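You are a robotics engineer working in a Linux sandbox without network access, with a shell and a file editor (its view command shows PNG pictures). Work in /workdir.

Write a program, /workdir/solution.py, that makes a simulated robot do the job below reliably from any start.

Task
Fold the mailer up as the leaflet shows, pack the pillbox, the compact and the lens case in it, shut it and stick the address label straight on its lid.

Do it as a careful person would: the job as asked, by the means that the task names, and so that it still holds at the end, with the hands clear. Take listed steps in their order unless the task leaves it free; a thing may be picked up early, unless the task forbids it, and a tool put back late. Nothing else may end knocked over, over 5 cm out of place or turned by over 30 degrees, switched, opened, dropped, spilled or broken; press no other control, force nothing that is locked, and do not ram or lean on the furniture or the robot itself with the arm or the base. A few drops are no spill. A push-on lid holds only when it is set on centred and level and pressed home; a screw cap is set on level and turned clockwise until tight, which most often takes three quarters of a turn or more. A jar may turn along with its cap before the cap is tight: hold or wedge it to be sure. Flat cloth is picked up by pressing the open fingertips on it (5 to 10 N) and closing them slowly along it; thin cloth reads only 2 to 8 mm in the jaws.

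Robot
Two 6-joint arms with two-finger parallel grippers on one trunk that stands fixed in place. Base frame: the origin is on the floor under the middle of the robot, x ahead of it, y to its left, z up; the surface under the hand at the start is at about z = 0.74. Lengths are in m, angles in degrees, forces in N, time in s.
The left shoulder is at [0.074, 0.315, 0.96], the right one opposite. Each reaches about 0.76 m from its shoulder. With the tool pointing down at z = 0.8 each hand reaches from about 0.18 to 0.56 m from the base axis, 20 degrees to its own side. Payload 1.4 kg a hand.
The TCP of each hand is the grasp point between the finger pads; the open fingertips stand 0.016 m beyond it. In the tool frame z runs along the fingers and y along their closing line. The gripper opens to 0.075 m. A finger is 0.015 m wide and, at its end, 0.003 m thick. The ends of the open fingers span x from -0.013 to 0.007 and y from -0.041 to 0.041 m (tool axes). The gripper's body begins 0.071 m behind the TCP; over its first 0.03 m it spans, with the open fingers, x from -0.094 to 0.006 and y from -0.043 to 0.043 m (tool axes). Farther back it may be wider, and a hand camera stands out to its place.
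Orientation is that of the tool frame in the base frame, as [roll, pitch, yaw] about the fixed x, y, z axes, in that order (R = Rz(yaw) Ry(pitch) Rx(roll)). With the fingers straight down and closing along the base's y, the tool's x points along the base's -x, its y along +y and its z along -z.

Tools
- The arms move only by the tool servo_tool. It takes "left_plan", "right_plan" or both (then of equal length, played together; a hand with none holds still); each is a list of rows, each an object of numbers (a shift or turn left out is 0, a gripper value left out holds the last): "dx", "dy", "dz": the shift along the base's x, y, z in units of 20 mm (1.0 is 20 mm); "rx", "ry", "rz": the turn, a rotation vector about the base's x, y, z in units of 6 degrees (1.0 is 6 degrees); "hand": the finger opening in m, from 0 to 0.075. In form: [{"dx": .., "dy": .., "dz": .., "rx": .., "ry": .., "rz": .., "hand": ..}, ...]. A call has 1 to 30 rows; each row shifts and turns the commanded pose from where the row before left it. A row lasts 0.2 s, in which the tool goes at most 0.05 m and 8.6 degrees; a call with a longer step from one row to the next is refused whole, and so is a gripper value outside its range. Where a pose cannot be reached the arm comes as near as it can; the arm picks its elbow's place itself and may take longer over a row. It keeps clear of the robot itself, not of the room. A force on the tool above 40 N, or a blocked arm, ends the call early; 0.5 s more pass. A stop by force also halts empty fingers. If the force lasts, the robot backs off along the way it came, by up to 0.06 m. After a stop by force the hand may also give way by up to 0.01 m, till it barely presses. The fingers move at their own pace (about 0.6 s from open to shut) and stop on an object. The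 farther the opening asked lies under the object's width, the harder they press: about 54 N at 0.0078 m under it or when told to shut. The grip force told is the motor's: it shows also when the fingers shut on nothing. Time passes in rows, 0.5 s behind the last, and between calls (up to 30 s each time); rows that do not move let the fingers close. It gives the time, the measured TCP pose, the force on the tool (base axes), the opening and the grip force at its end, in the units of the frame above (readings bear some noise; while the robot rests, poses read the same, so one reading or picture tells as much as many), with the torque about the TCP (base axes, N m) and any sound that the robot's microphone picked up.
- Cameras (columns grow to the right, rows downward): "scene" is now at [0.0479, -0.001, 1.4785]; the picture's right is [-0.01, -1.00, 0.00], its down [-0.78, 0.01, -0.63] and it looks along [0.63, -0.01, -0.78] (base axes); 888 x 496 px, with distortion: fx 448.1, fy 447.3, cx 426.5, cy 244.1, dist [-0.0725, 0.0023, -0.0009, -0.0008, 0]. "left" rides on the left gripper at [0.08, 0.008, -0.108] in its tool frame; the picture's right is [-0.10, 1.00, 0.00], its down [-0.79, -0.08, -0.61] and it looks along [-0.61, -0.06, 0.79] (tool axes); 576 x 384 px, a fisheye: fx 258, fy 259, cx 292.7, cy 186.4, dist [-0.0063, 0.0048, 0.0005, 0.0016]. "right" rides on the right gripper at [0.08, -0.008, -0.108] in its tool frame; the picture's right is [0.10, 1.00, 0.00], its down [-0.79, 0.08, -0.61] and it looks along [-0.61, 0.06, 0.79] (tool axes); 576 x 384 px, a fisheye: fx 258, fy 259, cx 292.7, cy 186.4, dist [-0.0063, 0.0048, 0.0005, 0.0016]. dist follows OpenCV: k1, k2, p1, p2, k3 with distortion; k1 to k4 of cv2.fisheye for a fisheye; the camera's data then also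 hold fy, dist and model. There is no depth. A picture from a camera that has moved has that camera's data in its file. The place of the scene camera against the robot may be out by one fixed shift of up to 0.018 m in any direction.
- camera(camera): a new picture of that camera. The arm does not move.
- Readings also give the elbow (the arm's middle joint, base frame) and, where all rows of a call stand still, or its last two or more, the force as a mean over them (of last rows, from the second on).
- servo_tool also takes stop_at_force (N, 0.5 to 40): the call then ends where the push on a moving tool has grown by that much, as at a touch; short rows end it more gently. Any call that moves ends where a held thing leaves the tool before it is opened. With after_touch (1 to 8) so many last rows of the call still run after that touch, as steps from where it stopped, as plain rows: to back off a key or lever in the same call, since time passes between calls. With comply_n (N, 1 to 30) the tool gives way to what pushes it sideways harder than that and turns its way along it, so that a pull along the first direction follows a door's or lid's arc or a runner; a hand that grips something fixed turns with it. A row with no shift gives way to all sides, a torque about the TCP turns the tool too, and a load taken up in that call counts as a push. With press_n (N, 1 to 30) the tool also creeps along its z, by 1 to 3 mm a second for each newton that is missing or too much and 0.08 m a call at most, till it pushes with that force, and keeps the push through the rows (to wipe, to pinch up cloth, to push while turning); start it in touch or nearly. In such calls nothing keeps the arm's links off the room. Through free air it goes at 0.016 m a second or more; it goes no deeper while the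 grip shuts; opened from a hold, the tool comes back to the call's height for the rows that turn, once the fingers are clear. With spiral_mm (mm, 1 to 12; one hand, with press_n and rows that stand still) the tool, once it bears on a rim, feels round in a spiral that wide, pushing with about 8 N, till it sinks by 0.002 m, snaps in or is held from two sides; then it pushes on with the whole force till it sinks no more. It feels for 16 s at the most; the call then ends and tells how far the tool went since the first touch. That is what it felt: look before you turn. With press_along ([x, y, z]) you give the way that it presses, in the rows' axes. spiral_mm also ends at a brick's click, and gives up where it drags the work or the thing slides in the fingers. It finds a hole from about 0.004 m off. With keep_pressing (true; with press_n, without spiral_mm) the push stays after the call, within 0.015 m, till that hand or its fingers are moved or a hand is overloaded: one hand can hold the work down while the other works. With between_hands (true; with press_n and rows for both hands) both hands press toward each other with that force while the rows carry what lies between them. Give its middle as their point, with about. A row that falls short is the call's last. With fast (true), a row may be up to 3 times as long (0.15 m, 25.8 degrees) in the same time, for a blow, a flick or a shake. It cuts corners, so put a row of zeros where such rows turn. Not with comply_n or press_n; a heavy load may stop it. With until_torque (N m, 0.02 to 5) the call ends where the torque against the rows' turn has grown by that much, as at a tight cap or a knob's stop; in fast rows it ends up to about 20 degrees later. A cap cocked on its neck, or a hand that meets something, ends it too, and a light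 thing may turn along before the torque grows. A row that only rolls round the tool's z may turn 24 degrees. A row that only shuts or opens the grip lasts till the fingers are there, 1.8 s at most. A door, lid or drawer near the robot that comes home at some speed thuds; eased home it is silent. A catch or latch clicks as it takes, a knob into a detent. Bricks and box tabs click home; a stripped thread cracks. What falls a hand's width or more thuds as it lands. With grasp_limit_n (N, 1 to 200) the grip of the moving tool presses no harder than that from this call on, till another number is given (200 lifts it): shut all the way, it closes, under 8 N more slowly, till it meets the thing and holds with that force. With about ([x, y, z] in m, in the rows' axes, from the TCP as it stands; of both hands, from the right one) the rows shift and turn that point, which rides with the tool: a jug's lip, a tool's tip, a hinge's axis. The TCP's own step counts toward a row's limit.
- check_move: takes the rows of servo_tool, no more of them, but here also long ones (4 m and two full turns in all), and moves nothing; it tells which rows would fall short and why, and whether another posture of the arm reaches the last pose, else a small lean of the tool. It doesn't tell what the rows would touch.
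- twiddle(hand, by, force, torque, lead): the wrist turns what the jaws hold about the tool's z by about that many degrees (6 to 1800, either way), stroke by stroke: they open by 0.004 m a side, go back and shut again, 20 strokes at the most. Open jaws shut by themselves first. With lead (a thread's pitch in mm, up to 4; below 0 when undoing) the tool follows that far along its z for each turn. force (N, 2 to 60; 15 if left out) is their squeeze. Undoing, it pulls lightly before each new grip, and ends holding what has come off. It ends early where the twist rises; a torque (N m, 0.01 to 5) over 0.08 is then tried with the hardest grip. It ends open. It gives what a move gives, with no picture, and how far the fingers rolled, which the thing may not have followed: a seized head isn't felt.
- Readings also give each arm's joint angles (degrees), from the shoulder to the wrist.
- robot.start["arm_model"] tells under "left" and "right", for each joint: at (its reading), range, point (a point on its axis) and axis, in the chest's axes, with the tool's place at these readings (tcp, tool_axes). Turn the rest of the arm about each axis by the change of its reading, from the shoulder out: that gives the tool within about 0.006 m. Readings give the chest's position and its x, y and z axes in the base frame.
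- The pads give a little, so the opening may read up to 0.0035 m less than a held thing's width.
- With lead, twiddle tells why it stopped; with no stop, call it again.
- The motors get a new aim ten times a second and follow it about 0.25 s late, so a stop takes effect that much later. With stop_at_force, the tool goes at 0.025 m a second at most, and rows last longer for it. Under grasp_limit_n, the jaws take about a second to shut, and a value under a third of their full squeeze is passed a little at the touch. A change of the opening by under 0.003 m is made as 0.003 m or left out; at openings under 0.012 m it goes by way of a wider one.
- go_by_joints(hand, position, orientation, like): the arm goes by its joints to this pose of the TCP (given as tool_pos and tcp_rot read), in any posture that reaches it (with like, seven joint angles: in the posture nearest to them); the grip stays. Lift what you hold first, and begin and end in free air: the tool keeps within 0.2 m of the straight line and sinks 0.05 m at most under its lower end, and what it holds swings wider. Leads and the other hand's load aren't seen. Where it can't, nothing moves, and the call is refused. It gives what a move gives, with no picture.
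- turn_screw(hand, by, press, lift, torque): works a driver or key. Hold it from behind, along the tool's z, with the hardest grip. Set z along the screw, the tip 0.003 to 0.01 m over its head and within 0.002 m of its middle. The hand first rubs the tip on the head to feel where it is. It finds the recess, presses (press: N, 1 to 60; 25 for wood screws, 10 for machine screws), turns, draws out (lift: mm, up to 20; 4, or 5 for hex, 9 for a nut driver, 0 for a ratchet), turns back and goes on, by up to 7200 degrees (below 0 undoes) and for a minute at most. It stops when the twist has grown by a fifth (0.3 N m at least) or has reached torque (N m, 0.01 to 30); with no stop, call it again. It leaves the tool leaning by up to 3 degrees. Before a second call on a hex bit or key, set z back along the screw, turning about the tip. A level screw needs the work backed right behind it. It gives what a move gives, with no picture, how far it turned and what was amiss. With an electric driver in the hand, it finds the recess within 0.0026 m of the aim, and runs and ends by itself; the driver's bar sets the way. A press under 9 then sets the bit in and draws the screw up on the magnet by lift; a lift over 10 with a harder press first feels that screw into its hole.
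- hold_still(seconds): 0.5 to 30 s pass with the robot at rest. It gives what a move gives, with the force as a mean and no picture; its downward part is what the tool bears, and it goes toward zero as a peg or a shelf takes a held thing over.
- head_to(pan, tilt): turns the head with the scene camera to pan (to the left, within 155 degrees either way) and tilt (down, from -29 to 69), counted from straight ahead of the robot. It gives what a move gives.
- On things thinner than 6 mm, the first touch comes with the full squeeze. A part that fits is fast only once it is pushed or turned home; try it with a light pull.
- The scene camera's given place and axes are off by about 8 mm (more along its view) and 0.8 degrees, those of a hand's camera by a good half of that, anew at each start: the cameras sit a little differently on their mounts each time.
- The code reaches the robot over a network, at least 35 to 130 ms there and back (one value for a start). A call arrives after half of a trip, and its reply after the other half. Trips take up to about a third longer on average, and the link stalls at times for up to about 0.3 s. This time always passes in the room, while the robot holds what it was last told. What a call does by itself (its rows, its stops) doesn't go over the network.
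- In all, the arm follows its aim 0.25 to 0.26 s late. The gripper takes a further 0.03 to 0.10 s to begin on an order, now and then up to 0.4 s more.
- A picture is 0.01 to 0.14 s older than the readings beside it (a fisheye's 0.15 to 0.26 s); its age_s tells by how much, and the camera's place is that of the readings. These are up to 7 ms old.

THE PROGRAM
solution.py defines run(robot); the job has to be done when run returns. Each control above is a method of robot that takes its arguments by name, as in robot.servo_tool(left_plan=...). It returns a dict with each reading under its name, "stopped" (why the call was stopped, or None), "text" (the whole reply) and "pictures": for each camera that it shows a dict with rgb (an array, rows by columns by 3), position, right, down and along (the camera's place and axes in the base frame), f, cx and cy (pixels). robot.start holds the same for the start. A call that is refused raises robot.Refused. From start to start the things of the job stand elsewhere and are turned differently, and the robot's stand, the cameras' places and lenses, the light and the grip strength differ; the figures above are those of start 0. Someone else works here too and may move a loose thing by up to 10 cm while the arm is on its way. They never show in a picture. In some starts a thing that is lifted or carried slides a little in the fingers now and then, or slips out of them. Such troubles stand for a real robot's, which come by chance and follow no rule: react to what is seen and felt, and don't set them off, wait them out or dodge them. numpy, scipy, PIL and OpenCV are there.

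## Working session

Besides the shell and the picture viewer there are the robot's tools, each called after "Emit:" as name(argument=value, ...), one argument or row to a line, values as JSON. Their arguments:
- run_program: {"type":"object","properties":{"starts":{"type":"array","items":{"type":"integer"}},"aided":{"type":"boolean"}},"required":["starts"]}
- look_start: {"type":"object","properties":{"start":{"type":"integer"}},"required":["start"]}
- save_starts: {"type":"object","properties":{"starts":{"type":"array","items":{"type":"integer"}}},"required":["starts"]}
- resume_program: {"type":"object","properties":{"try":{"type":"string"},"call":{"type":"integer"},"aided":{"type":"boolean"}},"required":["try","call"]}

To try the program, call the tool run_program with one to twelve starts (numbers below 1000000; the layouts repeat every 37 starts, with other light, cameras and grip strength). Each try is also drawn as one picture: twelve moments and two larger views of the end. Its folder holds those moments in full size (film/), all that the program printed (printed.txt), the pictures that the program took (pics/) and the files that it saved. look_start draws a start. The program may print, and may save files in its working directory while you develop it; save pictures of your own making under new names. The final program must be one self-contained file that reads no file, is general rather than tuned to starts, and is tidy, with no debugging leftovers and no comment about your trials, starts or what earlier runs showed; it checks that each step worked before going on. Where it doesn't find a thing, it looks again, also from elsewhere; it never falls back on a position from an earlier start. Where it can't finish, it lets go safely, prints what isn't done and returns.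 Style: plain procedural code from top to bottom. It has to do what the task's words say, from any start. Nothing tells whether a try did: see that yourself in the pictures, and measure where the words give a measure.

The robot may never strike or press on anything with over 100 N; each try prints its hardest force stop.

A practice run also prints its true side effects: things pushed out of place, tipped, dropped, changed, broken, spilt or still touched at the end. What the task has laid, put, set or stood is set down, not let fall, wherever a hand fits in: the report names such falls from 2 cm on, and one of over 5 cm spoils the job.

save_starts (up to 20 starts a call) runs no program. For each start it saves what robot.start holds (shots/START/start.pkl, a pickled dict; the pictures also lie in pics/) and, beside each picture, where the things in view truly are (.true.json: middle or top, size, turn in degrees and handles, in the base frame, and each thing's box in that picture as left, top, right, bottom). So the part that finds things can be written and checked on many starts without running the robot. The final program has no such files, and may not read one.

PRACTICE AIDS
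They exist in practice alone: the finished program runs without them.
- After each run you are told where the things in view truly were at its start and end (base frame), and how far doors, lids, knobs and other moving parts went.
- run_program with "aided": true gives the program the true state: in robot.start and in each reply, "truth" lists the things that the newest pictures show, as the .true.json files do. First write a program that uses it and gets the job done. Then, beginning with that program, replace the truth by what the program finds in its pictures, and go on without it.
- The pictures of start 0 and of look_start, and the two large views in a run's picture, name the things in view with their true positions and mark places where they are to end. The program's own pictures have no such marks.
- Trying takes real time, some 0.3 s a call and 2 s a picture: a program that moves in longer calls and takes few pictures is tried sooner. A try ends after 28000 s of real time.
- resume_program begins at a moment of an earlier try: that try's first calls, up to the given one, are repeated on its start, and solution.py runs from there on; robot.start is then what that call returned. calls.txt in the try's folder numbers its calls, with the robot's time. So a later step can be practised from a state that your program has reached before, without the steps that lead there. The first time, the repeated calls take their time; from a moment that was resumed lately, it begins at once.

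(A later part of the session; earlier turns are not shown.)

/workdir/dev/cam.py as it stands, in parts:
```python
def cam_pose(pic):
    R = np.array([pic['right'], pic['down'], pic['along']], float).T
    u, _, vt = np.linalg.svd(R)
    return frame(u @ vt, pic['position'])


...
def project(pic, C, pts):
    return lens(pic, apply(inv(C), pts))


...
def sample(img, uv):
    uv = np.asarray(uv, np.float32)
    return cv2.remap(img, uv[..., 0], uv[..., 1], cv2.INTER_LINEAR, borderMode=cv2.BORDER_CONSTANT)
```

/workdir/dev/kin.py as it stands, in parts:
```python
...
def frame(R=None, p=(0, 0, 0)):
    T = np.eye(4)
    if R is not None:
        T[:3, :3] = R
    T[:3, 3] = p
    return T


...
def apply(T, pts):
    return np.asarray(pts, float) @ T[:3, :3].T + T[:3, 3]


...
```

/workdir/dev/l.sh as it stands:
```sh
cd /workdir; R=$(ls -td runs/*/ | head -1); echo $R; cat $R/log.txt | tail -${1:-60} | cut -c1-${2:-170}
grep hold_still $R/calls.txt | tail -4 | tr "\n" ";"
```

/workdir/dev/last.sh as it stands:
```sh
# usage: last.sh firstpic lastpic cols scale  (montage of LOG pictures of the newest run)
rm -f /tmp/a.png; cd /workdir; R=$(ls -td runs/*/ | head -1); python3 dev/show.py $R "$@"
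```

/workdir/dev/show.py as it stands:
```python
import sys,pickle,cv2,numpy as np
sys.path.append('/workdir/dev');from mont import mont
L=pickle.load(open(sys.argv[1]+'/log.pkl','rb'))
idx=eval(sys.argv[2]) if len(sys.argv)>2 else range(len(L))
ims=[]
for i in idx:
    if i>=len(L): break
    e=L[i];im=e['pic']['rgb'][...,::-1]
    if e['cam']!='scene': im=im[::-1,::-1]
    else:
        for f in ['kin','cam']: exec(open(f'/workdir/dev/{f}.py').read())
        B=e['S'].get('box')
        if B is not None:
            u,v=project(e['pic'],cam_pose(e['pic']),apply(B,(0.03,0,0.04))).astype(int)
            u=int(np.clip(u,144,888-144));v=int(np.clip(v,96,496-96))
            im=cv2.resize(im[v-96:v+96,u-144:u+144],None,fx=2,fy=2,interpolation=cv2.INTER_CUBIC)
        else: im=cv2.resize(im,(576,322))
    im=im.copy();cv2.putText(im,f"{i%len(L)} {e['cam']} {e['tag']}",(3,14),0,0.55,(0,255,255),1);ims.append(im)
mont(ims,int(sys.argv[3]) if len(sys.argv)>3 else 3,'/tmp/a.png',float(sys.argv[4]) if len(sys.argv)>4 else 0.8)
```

```bash
cd /workdir; sh dev/l.sh 80 200 | sed 's/bias.*g / g /' | grep -v '| *$'; sh dev/last.sh "(1,3,5,7,8,10,11,12,14,15,16,18)" 4 0.55
```

```text
runs/071_start0/
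1029   pic 0 scene  | rwt=92 l=90 tf=90 fw=89 riw=87 row=90 lwt=88 bw=91 llw=89 lfe=90 liw=91 low=90 ([0.417, -0.004, 0.741], 0.0, 0)
1039   pic 2 right over | rlw=89
1039 >> over [0.439, -0.022, 0.85] -91.0 50 [0.816, 0.884] 0.0003 [-0.1, -2.6, 2.4]
1041 lay right at [  6.6 -18.7 111.5] off [ 0.5 -0.7  3.1] rot [ 0.1 -0.2 -0.3]  g 0.0003
1041 >> lay 47 [0.442, -0.023, 0.835] -91.0 43 [0.804, 0.866] 0.0003 [0.9, -0.1, 4.3]
1043 lay right at [  0.3 -19.4 104.7] off [ 0.4 -1.4  3.3] rot [-0.  -0.1 -0.2]  g 0.0003
1044 lay right at [ -4.4 -18.6  94.6] off [ 0.9 -0.6  1.9] rot [ 0.1 -0.1 -0.3]  g 0.0003
1044 >> lay 28 [0.436, -0.023, 0.827] -91.0 27 [0.805, 0.849] 0.0003 [0.9, -0.2, 4.2]
1046 lay right at [ -7.8 -18.9  84.9] off [ 0.6 -0.9  1.9] rot [-0.  -0.1 -0.3]  g 0.0003
1047 lay right at [ -9.4 -18.8  75.4] off [ 0.1 -0.8  2.6] rot [-0.1  0.  -0.4]  g 0.0003
1048 lay right at [ -9.1 -18.6  72.7] off [ 0.1 -0.6  5. ] rot [ 0.2 -0.3 -0.4]  g 0.0003
1048   pic 7 left lay 3 |  ([0.418, -0.003, 0.741], 0.0, 0)
1048   pic 8 right lay 3 | rfe=90
1048 >> lay 3 [0.434, -0.023, 0.816] -91.0 0 [0.806, 0.827] 0.0003 [-2.5, -2.2, 5.6]
1054   pic 9 left pressed | l=91 tf=88
1054 >> pressed [0.434, -0.023, 0.814] -91.0 2 [0.804, 0.825] 0.0003 [-1.0, -2.1, 4.0]
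1056 MARK laid 1055.7
1057 >> opened [0.434, -0.023, 0.814] -91.0 2 [0.804, 0.824] 0.0115 [-1.7, -1.4, -3.9]
1059 >> 20 [0.431, -0.023, 0.807] -91.0 2 [0.804, 0.81] 0.0115 [5.1, 7.6, -3.5]
1061 >> 45 [0.43, -0.023, 0.805] -91.0 2 [0.804, 0.807] 0.0115 [4.1, 7.2, -4.1]
1062 SAID right hand out of reach, approached as far as the arm can: row 3 (row 3: the arm would meet the other arm; short by 0.015 m and 4.0 degrees)
1062 FAILED right hand out of reach, approached as far as the arm can: r
645 999.5 s hold_still;662 1021.1 s hold_still;673 1029.3 s hold_still;699 1055.7 s hold_still;
```

View /tmp/a.png

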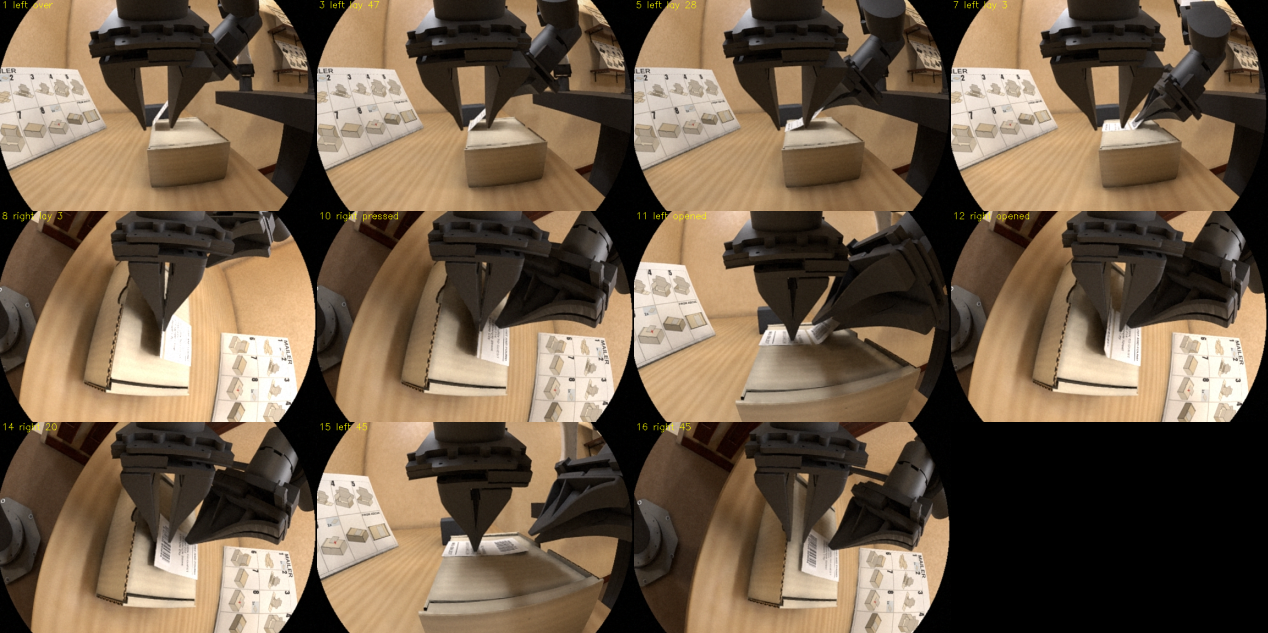

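```bash
cd /workdir; for e in 15 18 31 32 33 35 36; do echo "## exp$e"; cat dev/exp$e.py; done; grep -l "drag" dev/exp*.py
```

```text
## exp15
FROM='021_start0/state_drag'
def floor_at(th): return about((0.0565,0,0),ry(np.radians(th)))
def wall(a): return panel_frames({'front':a})['front']
def work():
    B=S['box'];h='right';w=0.075;pitch=38;Y=-0.04
    inner=(0.005,-w/2,0);edge=(0.005,w/2,0)
    x=-0.1195-0.003+w
    f=lambda z,roll,x=x,w=w:B@pose((x,Y,z),270,pitch,roll,(0.005,-w/2,0))
    move(left=frame(None,(-0.1,0.2,0.1))@wanted('left'));park('left')
    move(right=[(f(0.1,2),w),f(0.012,2)]);settle(h)
    move(right=[f(0.002,2)],speed=0.015);tellp('touch',h,edge)
    d=B[:3,0]
    move(right=[(None,None,d*1.5+(0,0,-10)),(None,None,d*3+(0,0,-22))],rest=2);tellp('press',h,edge)
    for stage in range(2):
        squeeze(h,13,1,0.045);tellp('sq',h,edge);snap(h,'sq')
        g=S['reply'][h+'_gripper_width'];xi=(inv(B)@where(h)@(0.005,-g/2,0,1))[0];note('inner at',xi*1000)
        move(right=[(f(0.002,roll,xi,g),None,d*1+(0,0,-22)) for roll in (-5,-15,-28,-36,-43)],speed=0.06,rest=2);tellp('rolled',h,(0.005,-g/2,0));snap(h,'rolled')
        move(right=[(f(0.002,-43,xi),w,d*1.5+(0,0,-12))],options=dict(grasp_limit_n=200))
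        move(right=[f(0.002,roll,xi+0.002) for roll in (-28,-15)]+[(f(0.002,0,xi+0.002),None,d*2+(0,0,-22 if stage==0 else -3))],speed=0.12);tellp('back',h,inner);B1,A=look('back',h)
    B=B1
    mark('pried')
    a=A['front'];D=0.063*math.sin(math.radians(a))-0.002;keys=[]
    for al in np.linspace(a,90,7):
        e=apply(wall(al),(-0.1195,Y,0));t=math.radians(al);g=D/math.tan(t)+0.003/math.sin(t)
        keys.append((B@pose(e+(-0.0015,0,0),270,pitch,0,(0.005,g/2,0))@frame(None,(0,0,0))  ,g if al<89 else 0.0,(0,0,-2.5,*(0.2*B[:3,1]))))
        keys[-1]=(frame(None,(0,0,-D))@keys[-1][0],)+keys[-1][1:]
    move(right=keys,speed=0.05,rest=2);tell6('shut',h);snap(h,'shut')
    B,A=look('held')
    G=inv(wall(A['front']))@inv(B)@where(h);note('grasp',G[:3,3]*1000,np.degrees(rotvec(G[:3,:3]@pose((0,0,0),270,pitch,90)[:3,:3].T)))
    G=pose((G[0,3],G[1,3],0),270,pitch,90)
    def key(B,th,al,f=0,m=0,down=0):
        t=np.radians(th);T=B@floor_at(th)@wall(al)@G
        F=B[:3,:3]@(f*math.sin(t),0,f*math.cos(t))
        M=B[:3,1]*m+np.cross(apply(B@floor_at(th),(-0.0565,-0.02,0))-apply(T,(0,0,-TIP)),F)
        return (T,None,np.r_[F+(0,0,-down),M])
    B2=frame(None,(0.41,0,0.7415))
    unload(h)
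    move(right=[key(B,0,68),key(B2,0,68)],speed=0.08);settle(h);tell6('moved',h);B,A=look('moved')
    G1=inv(wall(A['front']))@inv(B)@where(h);note('grasp',G1[:3,3]*1000)
    S['G']=G
    mark('held')
    hold=lambda z:B@pose((0.092,0.05,z),80,42,0)
    move(left=[(hold(0.08),0.0),hold(0.012)]);settle('left')
    move(left=[hold(0.002),(None,None,(0,0,-18))],speed=0.03);tell6('hold','left')
    for th,al,f,m in ((5,66,1,0),(20,55,2.5,-0.12),(40,40,3.5,-0.19),(60,24,3.8,-0.2),(76,10,4,-0.2)):
        carry(h,[key(B,th,al,f,m)],tries=0,tag='lift %d'%th);look('lift %d %d'%(th,al))
    move(right=key(B,76,10,4,-0.2,6),speed=0.06)
    move(left=[(None,None,NO_PUSH),B@pose((0.10,0.09,0.05),80,42,0),B@pose((0.10,0.28,0.12),100,30,0)]);look('no holder')
    for th,al in ((88,2),(98,-5),(108,-12)):
        carry(h,[key(B,th,al,4,-0.2,6)],tries=2*(th>100),tag='lift %d'%th);look('lift %d %d'%(th,al))
    unload(h)
    move(right=[key(B,88,4),key(B,60,25),key(B,30,50),key(B,0,75)],speed=0.08);tell6('down',h);look('down')
    carry(h,[key(B,0,a,-2.5,0.22) for a in (85,98,110)],tag='over');look('over')
    unload(h)
    move(right=[key(B,0,88),(None,0.03)],rest=3);look('open')
    move(right=frame(None,(0,0,0.08))@wanted(h));look('end')
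    mark('walls')
## exp18
FROM='028_start0/state_held'
def work():
    h='right';B=S['box']
    B2=frame(None,(0.365,0,0.7415))
    unload(h)
    move(right=[key(B,0,75),key(B2,0,75)],speed=0.08);settle(h);B,A=look('moved')
    hold('left',B@pose((0.092,0.05,0.002),80,42,0))
    move(right=[key(B,*k) for k in ((5,72,1,0),(20,58,2,-0.1),(40,42,2.7,-0.15),(60,28,3,-0.17),(74,20,3.2,-0.17))],speed=0.07,rest=4);tell6('lift',h)
    look('lift')
    unload(h);move(right=[key(B,55,35,1.5,-0.1),key(B,36,50,0,0,2)],speed=0.08)
    let_go('left',0.02);hold('left',B@pose((0.243,0.055,0.002),110,40,0),15,0.02);B1,A=look('hold2')
    for k in ((55,40,2,-0.08,4),(76,22,3.2,-0.15,5),(100,-6,4,-0.2,5),(120,-26,4.2,-0.22,4),(143,-46,4.5,-0.22,4)):
        carry(h,[key(B,*k)],tries=2*(k[0]>130),tag='lift %d'%k[0])
    look('top');wait(6);look('dwelt')
    unload(h)
    move(right=[key(B,120,-26,2,-0.15,3),key(B,100,-6,1,-0.1,2),key(B,80,18,0,-0.05,1)],speed=0.08);look('back at 80')
    let_go('left',0.02);move(left=[B@pose((0.2,0.25,0.04),110,40,0),B@pose((0.03,0.25,0.12),90,30,0)])
    B2=frame(None,(0.42,0,0.7415))
    move(right=[key(B,50,45),key(B,25,62),key(B,0,85)],speed=0.08);look('down')
    move(right=key(B2,0,85),speed=0.08);settle(h);B,A=look('moved')
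    hold('left',B@pose((0.025,0.05,0.002),90,30,0));B,A=look('holder')
    def push(al,f):
        F=wall(al);return (B@pose(apply(F,(-0.0565-0.042,-0.04,-0.002)),270,38,0,(0.005,0.015,0)),0.03,B[:3,:3]@F[:3,2]*f)
    move(right=[push(90,3),push(110,4.5)],speed=0.05)
    carry(h,[push(130,5.5),push(146,6)],tag='push',tries=2);look('push');wait(5);look('dwelt')
    unload(h);move(right=[push(a,0) for a in (120,95,75)]);move(right=up(wanted(h),0.06));let_go('left');park('left');B,A=look('free')
    mark('walls')
    for h,s in (('right',-1),('left',1)):
        pry(h,B@frame(rz(-s*math.pi/2),(0,s*0.158,0)),180+90*s,25,0.0635)
        unload(h);move(**{h:[(None,0.04)]},rest=2);move(**{h:up(wanted(h),0.08)});park(h);B,A=look('pried')
    mark('pried')
## exp31
FROM='032_start0/state_walls'
def work():
    h='right';B,A=look()
    hold('left',B@pose((0.028,0.055,0.002),90,32,0),20);B,A=look('holder')
    def push(al,f,z=0,r=0.042):
        F=wall(al);t=math.radians(min(180-al,max(22,165-al)))
        return (up(B@pose(apply(F,(-0.0565-r,-0.04,-0.002)),270,36,0,(0.005,0.015,0)),z),0.03,B[:3,:3]@(f*math.sin(t),0,-f*math.cos(t)))
    move(right=[push(72,0,z=0.06),push(72,0)]);settle(h)
    move(right=[push(90,1),push(110,3),push(130,5),push(142,8)],speed=0.05);tell6('push',h);look('push')
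    for k in ((150,13),(158,17),(164,19)):
        move(right=push(*k),speed=0.03,rest=6);tell6('push',h);note(S['reply']['right_ft_force']);look('push')
    wait(4);look('dwelt')
    unload(h);move(right=[push(a,0) for a in (150,120,95,85)]);move(right=up(wanted(h),0.06));let_go('left');park('left','right');B,A=look('free')
    mark('over')
    for h,s in (('right',-1),('left',1)):
        ratchet(h,B@frame(rz(-s*math.pi/2),(0,s*0.158,0)),180+90*s,25,0.0635)
        park(h);B,A=look('pried')
    mark('pried')
## exp32
FROM='048_start0/state_pried'
def work():
    B,A=look()
    for h,o in (('left','right'),('right','left')):
        hold(o,B@pose((0.005,0.035*SIDE[o],0.002),180,15,15*SIDE[o]),18,0.11);B,A=look('holder')
        for which in ('back','front'):
            a,b,c=ear_keys(B,h,which,min(90,A[which]))
            move(**{h:[(k if isinstance(k,tuple) else (k,0.0)) for k in a]});settle(h)
            move(**{h:b},speed=0.06,rest=3);make_up(h);send({h:[(S[h]['want'],0.0,S[h]['push'])]*10});tell6('ear',h);look('ear',h)
            unload(h);move(**{h:c+[up(c[-1][0],0.1)]})
        let_go(o,0.11);move(**{o:B@pose((-0.05,0.2*SIDE[o],0.15),180,15,0),h:B@pose((-0.05,0.2*SIDE[h],0.15),180,15,0)})
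        B,A=look('side done')
    mark('ears')
## exp33
FROM='050_start0/state_ears'
def work():
    B,A=look()
    h,o='right','left'
    k=ear_hold(B,o,A['back']+2,0.03,e=87)
    move(**{o:[(up(frame(None,(-0.03,0,0))@k[0],0.07),0.03),k]});settle(o);look('at ear',o)
    squeeze(o,200,3);tell6('ear',o)
    move(**{o:[ear_hold(B,o,75,f=2),ear_hold(B,o,88,f=6),ear_hold(B,o,92,f=12)]},speed=0.05,rest=3);tell6('ear',o);B,A=look('held')
    mark('held')
    a,b=raise_keys(B,h,A['right inner'])
    move(**{h:[(k,0.0) for k in a]});settle(h)
    move(**{h:b},speed=0.05,rest=2);show('raised',h)
    move(**{h:[vee(B,h,90,10,i,2.5,r,0.036,fo=2.5) for i,r in ((100,0.035),(120,0.036),(140,0.036))]},speed=0.04,rest=2);show('vee',h)
    unload(h);move(**{h:[strip(B,h,0.0,0.012,30,0.016)]},speed=0.04);settle(h);show('low',h)
    squeeze(h,200,4);show('low pinch',h)
    mark('pinched')
    move(**{h:[(None,0.014)]},rest=2)
    move(**{h:[strip(B,h,0.01,0.025,38),strip(B,h,0.028,0.022,46,0.0115)]},speed=0.04);settle(h);show('pitched',h)
    for f in (8,16,24):
        move(**{h:strip(B,h,0.028,0.02,46,None,f)},speed=0.02,rest=3);show('press %d'%f,h)
    squeeze(h,200,4);show('pinch',h)
    mark('pressed')
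    move(**{h:strip(B,h,0.028,0.02,46,0.014,0)},speed=0.02,rest=3)
    move(**{h:strip(B,h,0.028,0.03,46)},speed=0.03);move(**{h:[(None,0.04)]},rest=3);show('open',h)
## exp35
FROM='052_start0/state_pressed'
def work():
    B,A=look()
    S['left']['aim']=read_pose(S['reply'],'left');S['right']['trail']=TRAIL.copy();move(left=[(None,None)],rest=3)
    h,o='left','right';s=SIDE[h]
    move(**{o:[strip(B,o,0.028,0.02,46,0.0115,16)]},rest=2,speed=0.02)
    move(**{h:ear_hold(B,h,90,f=0)},speed=0.03,rest=3);move(**{h:[(None,0.025)]},rest=3)
    move(**{h:[up(frame(None,(-0.03,0,0))@wanted(h),0.08),B@pose((0,0.17*s,0.12),180,30,0)]});look('free')
    move(**{o:strip(B,o,0.028,0.025,46,0.025,0)},speed=0.02,rest=1);move(**{o:up(frame(None,(-0.03,0,0))@wanted(o),0.07)});B,A=look('off')
    hold(o,B@pose((-0.008,-0.03*s,0.002),180,23,-6*s),18,0.09);B,A=look('holder')
    mark('holder')
    a,b=take_keys(B,h,A[h+' inner'],pitch=30)
    move(**{h:a});settle(h)
    move(**{h:b},speed=0.05,rest=3);show('taken',h)
    if S['reply'][h+'_gripper_width']<0.001: return
    move(**{h:[grip_key(B,h,*k,pitch=30) for k in ((15,92,2.5),(35,96,2.5),(60,100,2),(88,105,2),(70,102,0.5),(52,95,0))]},speed=0.06,rest=2);show('eased',h)
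    move(**{h:[(None,0.04)]},rest=3);move(**{h:up(wanted(h),0.045)});B,A=look('free')
    mark('lifted')
    a,b=roll_keys(B,h)
    move(**{h:a});settle(h);show('outside',h)
    move(**{h:b[:3]},speed=0.05,rest=1);show('raise',h)
    move(**{h:b[3:]},speed=0.05,rest=2);show('low',h)
    for f in (12,22):
        move(**{h:strip(B,h,0.028,0.02,46,None,f)},speed=0.02,rest=3);show('press %d'%f,h)
    move(**{h:strip(B,h,0.028,0.025,46,0.025,0)},speed=0.02,rest=1);move(**{h:up(frame(None,(-0.03,0,0))@wanted(h),0.07)});show('open',h)
    park(h);let_go(o);park(o);B,A=look('done')
    mark('boxed')
## exp36
FROM='056_start0/state_lifted'
def work():
    B,A=look()
    h,o='left','right';s=SIDE[h]
    a,b=roll_keys(B,h)
    b[-2:]=[strip(B,h,0.028,0.028,46,0.017),strip(B,h,0.028,0.024,46,0.0135)]
    move(**{h:a});settle(h)
    move(**{h:b},speed=0.05,rest=4);show('low',h)
    mark('low')
    move(**{h:[(None,0.0102)]},rest=4);show('narrow',h)
    if S['reply'][h+'_grip_force']>12: return
    for f in (8,15,22):
        move(**{h:strip(B,h,0.028,0.02,46,None,f)},speed=0.02,rest=3);show('press %d'%f,h)
    move(**{h:strip(B,h,0.028,0.024,46,None,0)},speed=0.02,rest=3);move(**{h:[(None,0.025)]},rest=2);move(**{h:up(frame(None,(-0.03,0,0))@wanted(h),0.07)});show('open',h)
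    park(h);let_go(o);park(o);B,A=look('done')
    mark('boxed')
dev/exp10.py
dev/exp13.py
dev/exp14.py
dev/exp15.py
dev/exp9.py
```

```bash
cd /workdir; cat dev/flat.py dev/tips.py; cat dev/t22.py | head -30
```

```text
OPEN_RIM = np.array([not any(inside(v[3], (p + n * 0.006)[:2]) for v in PANELS.values()) for p, n in zip(RIM, RIM_OUT)])


def nudge(x):
    return frame(rotmat(x[3:6]), x[:3])


def fit_blank(pic, X, reaches=(24, 18, 14, 10, 8, 6, 4, 3)):
    """Refine X, the flat blank's pose in the camera's axes, on its outline. Also gives the number of points that fit."""
    pts, out = RIM[OPEN_RIM] + (0, 0, CARD / 2), RIM_OUT[OPEN_RIM]
    rgb = cv2.GaussianBlur(pic['rgb'].astype(np.float32), (0, 0), 0.7)
    blue = np.log(rgb[..., 2] + 8)
    for reach in reaches:
        P = apply(X, pts)
        uv = lens(pic, P)
        along = lens(pic, apply(X, pts + np.cross(out, (0, 0, 0.001)))) - uv
        across = np.c_[along[:, 1], -along[:, 0]] / (np.linalg.norm(along, axis=1, keepdims=True) + 1e-9)
        across *= np.sign((across * (lens(pic, apply(X, pts + out * 0.001)) - uv)).sum(1))[:, None]
        s = np.arange(-reach - 2, reach + 2.01, 0.5)
        line = uv[:, None] + across[:, None] * s[None, :, None]
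        level, red = sample(blue, line), sample(rgb[..., 0], line)
        drop = level[:, :-4] - level[:, 4:]
        drop[np.minimum(red[:, 4:], red[:, :-4]) < 0.42 * np.percentile(red[:, 0], 70)] = 0
        k = np.clip(drop.argmax(1), 1, drop.shape[1] - 2)
        a, b, c = (drop[np.arange(len(k)), k + d] for d in (-1, 0, 1))
        target = uv + across * (s[2:-2][k] + 0.5 * np.clip((a - c) / (2 * (a - 2 * b + c) - 1e-9), -1, 1))[:, None]
        seen = (b > 0.1) & (a > 0) & (c > 0) & (P[:, 2] > 0.02)
        scale = max(0.5, reach / 6)
        for _ in range(4):
            P = apply(X, pts)
            uv = lens(pic, P)
            miss = ((target - uv) * across).sum(1)
            J = np.stack([((lens(pic, apply(nudge(e), P)) - uv) * across).sum(1) for e in np.eye(6) * 1e-4], 1) / 1e-4
            w = seen / (scale ** 2 + miss ** 2)
            info = J.T @ (J * w[:, None])
            X = nudge(np.linalg.solve(info + np.diag([1e4] * 3 + [400] * 3), J.T @ (w * miss))) @ X
    good = seen & (np.abs(miss) < 1.2)
    return X, int(good.sum()), good.sum() / max(seen.sum(), 1), info


def calibrate(views, tips, box):
    """Joint offsets, joint play and camera mounts from views of the flat blank. Gives the blank's pose."""
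    from scipy.optimize import least_squares
    ends = np.array([(0.0055, -0.0396, TIP), (0.0055, 0.0396, TIP)])

    def unpack(p):
        parts = {hand: p[3 + 18 * i:21 + 18 * i] for i, hand in enumerate(SIDE)}
        return box @ frame(rz(p[2]), (p[0], p[1], 0)), parts

    def misses(p):
        B, parts = unpack(p)
        out = [p[:3] / (0.02, 0.02, 0.05)]
        for hand, x in parts.items():
            eye = S[hand]['eye'] @ nudge(x[12:])
            out += [x[:6] / 0.025, (x[6:12] - PLAY) / 0.002, x[12:] / ([0.005] * 3 + [0.008] * 3)]
            if hand in tips:
                out.append((project(tips[hand][0], eye, ends) - tips[hand][1]).ravel() / 0.4)
            for view in views:
                if view['hand'] == hand:
                    T = to_tip(fk(hand, view['q'] + x[:6] - x[6:12] * view['way']))
                    D = inv(T) @ to_tip(B @ inv(view['X']) @ inv(eye))
                    out += [D[:3, 3] / 0.0008, rotvec(D[:3, :3]) / 0.005]
        return np.concatenate(out)

    fit = least_squares(misses, np.zeros(39), loss='soft_l1', f_scale=2.0, x_scale=0.01, max_nfev=25)
    B, parts = unpack(fit.x)
    for hand, x in parts.items():
        H = S[hand]
        H['want'] = H['want'] + x[:6] - H['offset']
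        H.update(offset=x[:6], play=x[6:12], eye=H['eye'] @ nudge(x[12:]))
        note(hand, 'offset', np.degrees(x[:6]), 'play', np.degrees(x[6:12]) * 10, 'eye', x[12:15] * 1000, np.degrees(x[15:]))
    note('calibration rms', np.sqrt(np.mean(fit.fun ** 2)), B[:3, 3] * 1000)
    return B


def find_tips(pic):
    """Pixels of the two open fingertips in a hand picture, or None."""
    grey = cv2.GaussianBlur(pic['rgb'].astype(np.float32).mean(2), (0, 0), 0.6)
    found = []
    for x0, x1 in ((185, 275), (315, 405)):
        part = cv2.resize(grey[120:225, x0:x1], None, fx=4, fy=4, interpolation=cv2.INTER_CUBIC)
        dark, light = np.percentile(part[-60:], 10), np.percentile(part, 70)
        _, label = cv2.connectedComponents((part < dark + 0.35 * (light - dark)).astype(np.uint8))
        finger = label == np.bincount(label[-1], minlength=2)[1:].argmax() + 1
        ys, xs = np.nonzero(finger)
        if len(ys) < 4000 or ys.min() < 24:
            return None
        y, x = ys.min(), int(xs[ys <= ys.min() + 3].mean())
        a, b = max(x - 40, 0), x + 40
        light = np.median(part[y - 20:y - 8, a:b])
        dark = np.percentile(part[y + 20:y + 50, a:b], 8)
        ys, xs = np.nonzero(part[y - 12:y + 40, a:b] < (light + dark) / 2)
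        if light < 1.6 * dark or not len(ys):
            return None
        top = ys.min()
        if not 20 < np.ptp(xs[(ys > top + 14) & (ys <= top + 24)]) < 46:
            return None
        u = xs[ys <= top + 16].mean() + a
        found.append(((u + 0.5) / 4 - 0.5 + x0, (top + y - 12) / 4 - 0.5 + 120))
    return np.array(found)
exec(open('/workdir/dev/geo.py').read())
import sys
for run in sys.argv[1:]:
  for i,L in enumerate(pickle.load(open(f'/workdir/runs/{run}/log.pkl','rb'))):
    S.clear();S.update(L['S']);S['reply']=L['r']
    out=[]
    for h in SIDE:
        out+=[h[0],'off',(where(h)[:3,3]-wanted(h)[:3,3])*1000,'Fz',L['r'][h+'_ft_force'][2],'dtrail',np.degrees(S[h]['trail']-TRAIL)[:,1:4].ravel()]
    print(run[:3],i,L['tag'][:8].ljust(8),*out)
```

```bash
cd /workdir; python3 - <<'EOF'
import cv2,numpy as np
ims=[]
for s in (1,4,6,9,13,17,19,22,24,27,30,33):
    im=cv2.imread(f'shots/{s}/pics/000_scene.png')[120:470,60:830];im=cv2.resize(im,None,fx=0.56,fy=0.56,interpolation=cv2.INTER_AREA);cv2.putText(im,str(s),(3,15),0,0.6,(0,255,255),2);ims.append(im)
cv2.imwrite('/tmp/a.png',np.vstack([np.hstack(ims[i:i+3]) for i in range(0,12,3)]))
import pickle
for s in range(0,37,4):
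    d=pickle.load(open(f'shots/{s}/start.pkl','rb'));print(s,d['head pan, tilt'],d['chest position'],d['left_tool_pos'],d['right_tool_pos'],np.round(d['pictures']['scene']['position'],3),d['pictures']['scene']['f'])
EOF
```

```text
0 [-0.6, 51.1] [-0.0, 0.0, 0.96] [0.2092, 0.5101, 0.9994] [0.2939, -0.4013, 0.9518] [ 4.800e-02 -1.000e-03  1.478e+00] 448.1
4 [-9.9, 52.5] [0.0001, 0.0002, 0.9601] [0.2831, 0.4314, 1.0029] [0.3758, -0.2293, 0.9552] [ 0.045 -0.016  1.476] 437.0
8 [9.6, 59.9] [-0.0001, -0.0, 0.96] [0.2189, 0.5118, 0.9871] [0.2682, -0.0513, 0.9549] [0.034 0.014 1.465] 432.9
12 [-0.2, 60.3] [0.0001, 0.0001, 0.96] [0.3432, 0.1965, 0.9537] [0.2862, -0.4161, 0.9519] [ 0.034 -0.     1.464] 421.9
16 [-11.3, 62.5] [0.0002, 0.0001, 0.9598] [0.3042, 0.1371, 0.9546] [0.3196, -0.0965, 0.9553] [ 0.029 -0.015  1.461] 415.2
20 [-17.1, 53.2] [-0.0001, -0.0002, 0.96] [0.2645, 0.4559, 0.9912] [0.3045, -0.1363, 1.0014] [ 0.041 -0.027  1.475] 443.8
24 [-15.3, 62.5] [-0.0001, 0.0, 0.96] [0.3599, 0.2214, 0.9544] [0.3095, -0.1234, 0.9955] [ 0.028 -0.02   1.462] 442.2
28 [-2.0, 64.5] [-0.0001, -0.0002, 0.96] [0.35, 0.3385, 0.9545] [0.2726, -0.0251, 0.9743] [ 0.028 -0.002  1.459] 464.2
32 [-10.5, 52.2] [-0.0, 0.0, 0.96] [0.2526, 0.473, 0.9523] [0.2731, -0.4527, 0.9801] [ 0.045 -0.017  1.477] 407.3
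36 [-3.8, 49.1] [0.0001, 0.0001, 0.96] [0.2853, 0.5711, 0.9575] [0.3242, -0.0828, 0.955] [ 0.05  -0.006  1.482] 424.5
```

View /tmp/a.png

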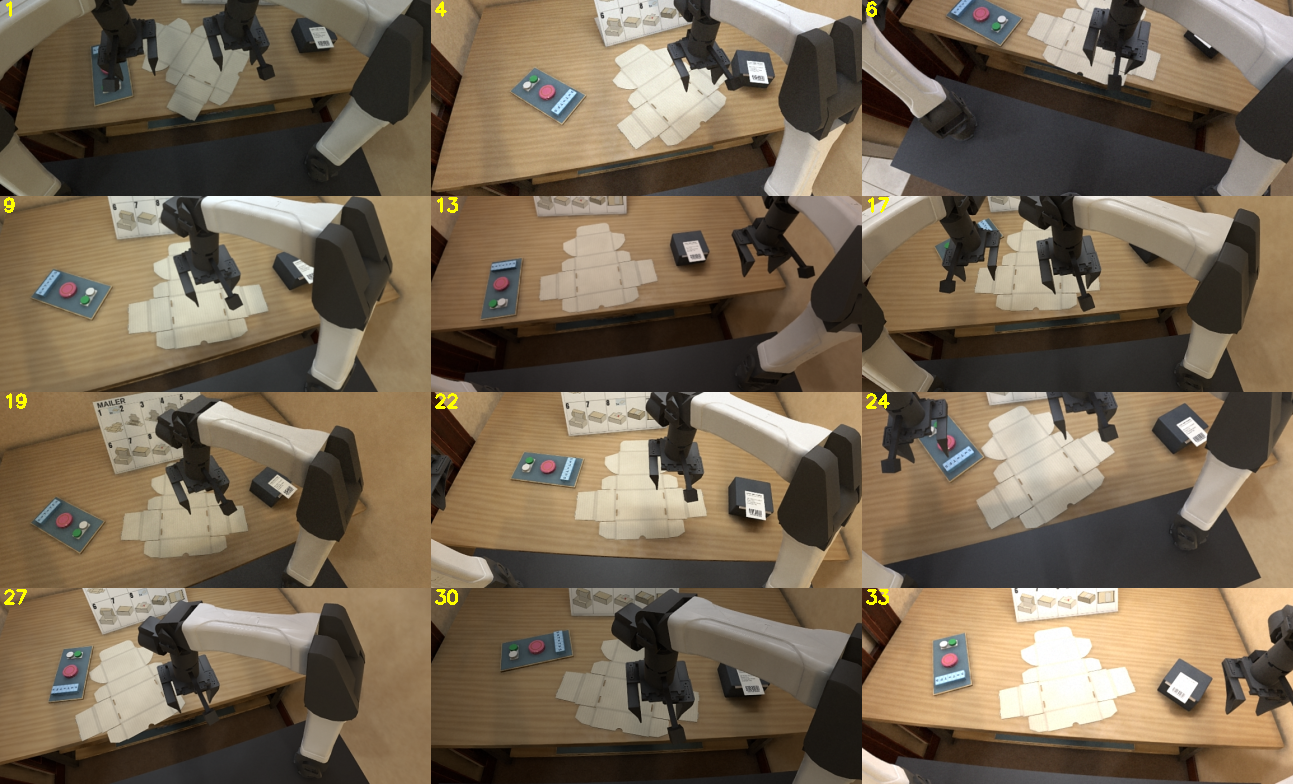

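```bash
cd /workdir; cat dev/exp14.py | head -14; grep -n -i "edge" dev/t*.py | head; python3 - <<'EOF'
exec(open('/workdir/dev/geo.py').read())
ims=[]
for s in range(37):
    d=pickle.load(open(f'shots/{s}/start.pkl','rb'));pic=d['pictures']['scene'];C=cam_pose(pic)
    x,y=np.meshgrid(np.arange(0.85,0.15,-0.005),np.arange(0.7,-0.7,-0.005),indexing='ij')
    im=sample(pic['rgb'],project(pic,C,np.stack([x,y,x*0+0.74],-1)))[...,::-1]
    im=np.ascontiguousarray(np.clip(im*(130/np.percentile(im,70)),0,255).astype(np.uint8))
    F=lambda p:np.c_[(0.7-p[:,1])/0.005,(0.85-p[:,0])/0.005].astype(np.int32)
    B=frame(None,(0.42,0,0.74))
    cv2.polylines(im,[F(apply(B,[(-0.058,-0.225,0),(0.058,-0.225,0),(0.058,0.225,0),(-0.058,0.225,0)]))],True,(0,255,0),1)
    cv2.putText(im,str(s),(3,15),0,0.5,(0,255,255),2);ims.append(im[10:,35:245])
    cv2.putText(ims[-1],str(s),(3,15),0,0.5,(0,255,255),2)
ims+=[ims[0]*0]*5
cv2.imwrite('/tmp/a.png',np.vstack([np.hstack(ims[i:i+6]) for i in range(0,42,6)]))
EOF
```

```text
FROM='021_start0/state_drag'
def floor_at(th): return about((0.0565,0,0),ry(np.radians(th)))
def wall(a): return panel_frames({'front':a})['front']
def work():
    B=S['box'];h='right';w=0.075;pitch=38;Y=-0.04
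    inner=(0.005,-w/2,0);edge=(0.005,w/2,0)
    x=-0.1195-0.004+w
    f=lambda z,roll,x=x,w=w:B@pose((x,Y,z),270,pitch,roll,(0.005,-w/2,0))
    move(left=frame(None,(-0.1,0.2,0.1))@wanted('left'));park('left')
    move(right=[(f(0.1,2),w),f(0.012,2)]);settle(h)
    move(right=[f(0.002,2)],speed=0.015);tellp('touch',h,edge)
    d=B[:3,0]
    move(right=[(None,None,d*1.5+(0,0,-10)),(None,None,d*3+(0,0,-20))],rest=2);tellp('press',h,edge)
    squeeze(h,16,1,0.045);tellp('sq',h,edge);snap(h,'sq')
```

View /tmp/a.png

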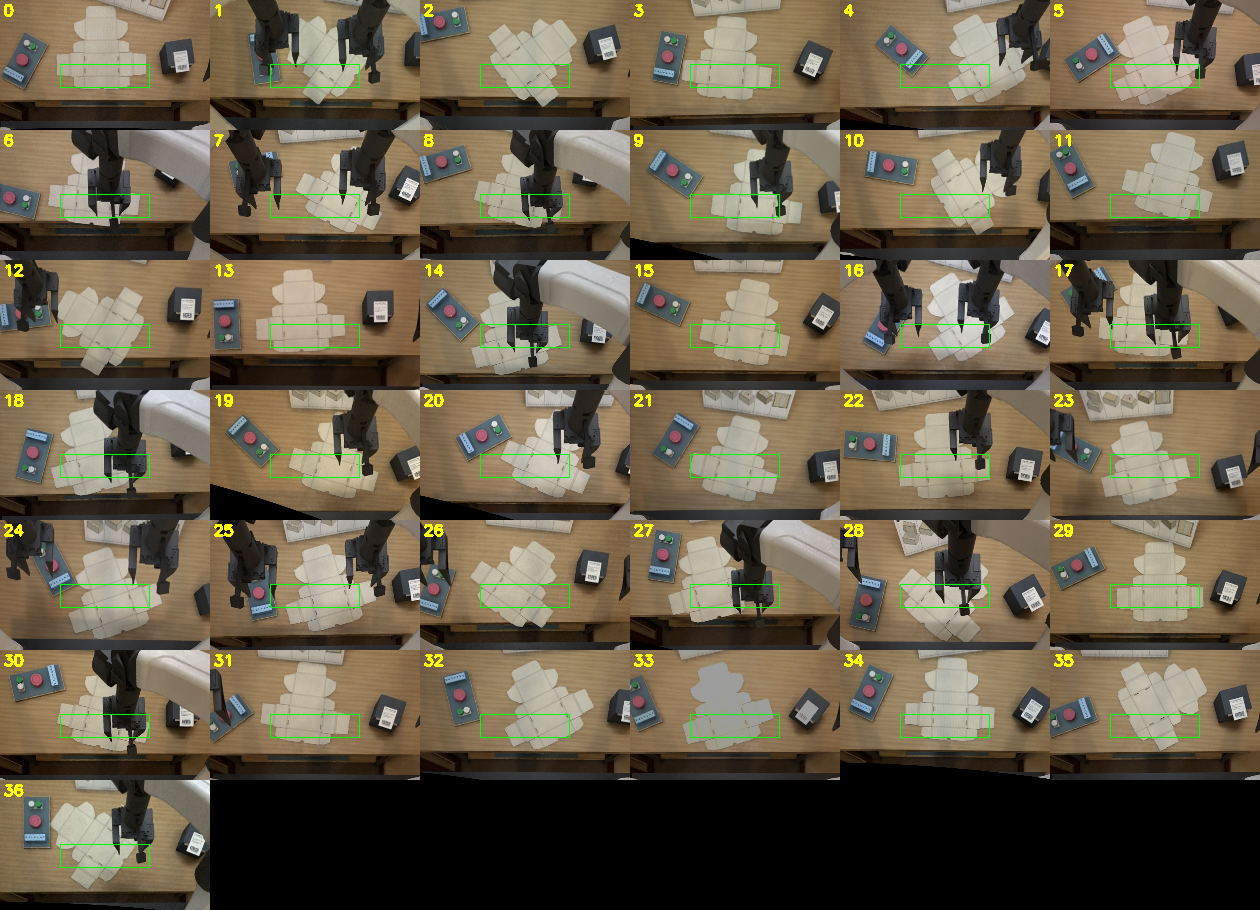

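```bash
cd /workdir; ls; ls dev; wc -l dev/*.py | tail -80; cat dev/b.sh; cat dev/l.sh; cat dev/last.sh
```

```text
__pycache__
dev
pics
runs
shots
solution.py
start0
act.py
b.sh
cam.py
dbg.py
exp1.py
exp10.py
exp11.py
exp12.py
exp13.py
exp14.py
exp15.py
exp16.py
exp17.py
exp18.py
exp19.py
exp2.py
exp20.py
exp21.py
exp22.py
exp23.py
exp24.py
exp25.py
exp26.py
exp27.py
exp28.py
exp29.py
exp3.py
exp30.py
exp31.py
exp32.py
exp33.py
exp34.py
exp35.py
exp36.py
exp37.py
exp38.py
exp39.py
exp4.py
exp40.py
exp41.py
exp42.py
exp43.py
exp44.py
exp45.py
exp46.py
exp5.py
exp6.py
exp7.py
exp8.py
exp9.py
fake.py
flat.py
geo.py
kin.py
l.sh
last.sh
lay.pkl
lib.py
model.py
mont.py
motion.py
motion0.py
paths.py
show.py
t1.py
t10.py
t11.py
t12.py
t13.py
t14.py
t15.py
t16.py
t17.py
t18.py
t19.py
t2.py
t20.py
t21.py
t22.py
t23.py
t3.py
t4.py
t5.py
t6.py
t7.py
t8.py
t9.py
tips.py
    34 dev/exp11.py
    42 dev/exp12.py
    25 dev/exp13.py
    56 dev/exp14.py
    57 dev/exp15.py
    26 dev/exp16.py
    37 dev/exp17.py
    31 dev/exp18.py
    21 dev/exp19.py
    27 dev/exp2.py
    16 dev/exp20.py
    19 dev/exp21.py
    29 dev/exp22.py
    26 dev/exp23.py
    23 dev/exp24.py
    18 dev/exp25.py
    18 dev/exp26.py
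    16 dev/exp27.py
    23 dev/exp28.py
    18 dev/exp29.py
    19 dev/exp3.py
    31 dev/exp30.py
    18 dev/exp31.py
    13 dev/exp32.py
    24 dev/exp33.py
    28 dev/exp34.py
    27 dev/exp35.py
    16 dev/exp36.py
    15 dev/exp37.py
    13 dev/exp38.py
    23 dev/exp39.py
    25 dev/exp4.py
    34 dev/exp40.py
    10 dev/exp41.py
    17 dev/exp42.py
    13 dev/exp43.py
     9 dev/exp44.py
    20 dev/exp45.py
    23 dev/exp46.py
    50 dev/exp5.py
    26 dev/exp6.py
    26 dev/exp7.py
    31 dev/exp8.py
    28 dev/exp9.py
     6 dev/fake.py
    75 dev/flat.py
    73 dev/geo.py
   123 dev/kin.py
    78 dev/lib.py
    78 dev/model.py
    15 dev/mont.py
   202 dev/motion.py
    25 dev/motion0.py
   110 dev/paths.py
    19 dev/show.py
    30 dev/t1.py
    26 dev/t10.py
    17 dev/t11.py
    22 dev/t12.py
    14 dev/t13.py
    15 dev/t14.py
    18 dev/t15.py
    25 dev/t16.py
    19 dev/t17.py
    19 dev/t18.py
    22 dev/t19.py
    58 dev/t2.py
    12 dev/t20.py
    14 dev/t21.py
     9 dev/t22.py
    20 dev/t23.py
    16 dev/t3.py
    17 dev/t4.py
    35 dev/t5.py
    17 dev/t6.py
    14 dev/t7.py
     4 dev/t8.py
     8 dev/t9.py
    27 dev/tips.py
  2598 total
cd /workdir; cat dev/kin.py dev/cam.py dev/model.py dev/tips.py dev/motion.py dev/flat.py dev/dbg.py "$@" > solution.py; python3 -m py_compile solution.py
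cd /workdir; R=$(ls -td runs/*/ | head -1); echo $R; cat $R/log.txt | tail -${1:-60} | cut -c1-${2:-170}
grep hold_still $R/calls.txt | tail -4 | tr "\n" ";"
# usage: last.sh firstpic lastpic cols scale  (montage of LOG pictures of the newest run)
rm -f /tmp/a.png; cd /workdir; R=$(ls -td runs/*/ | head -1); python3 dev/show.py $R "$@"
```

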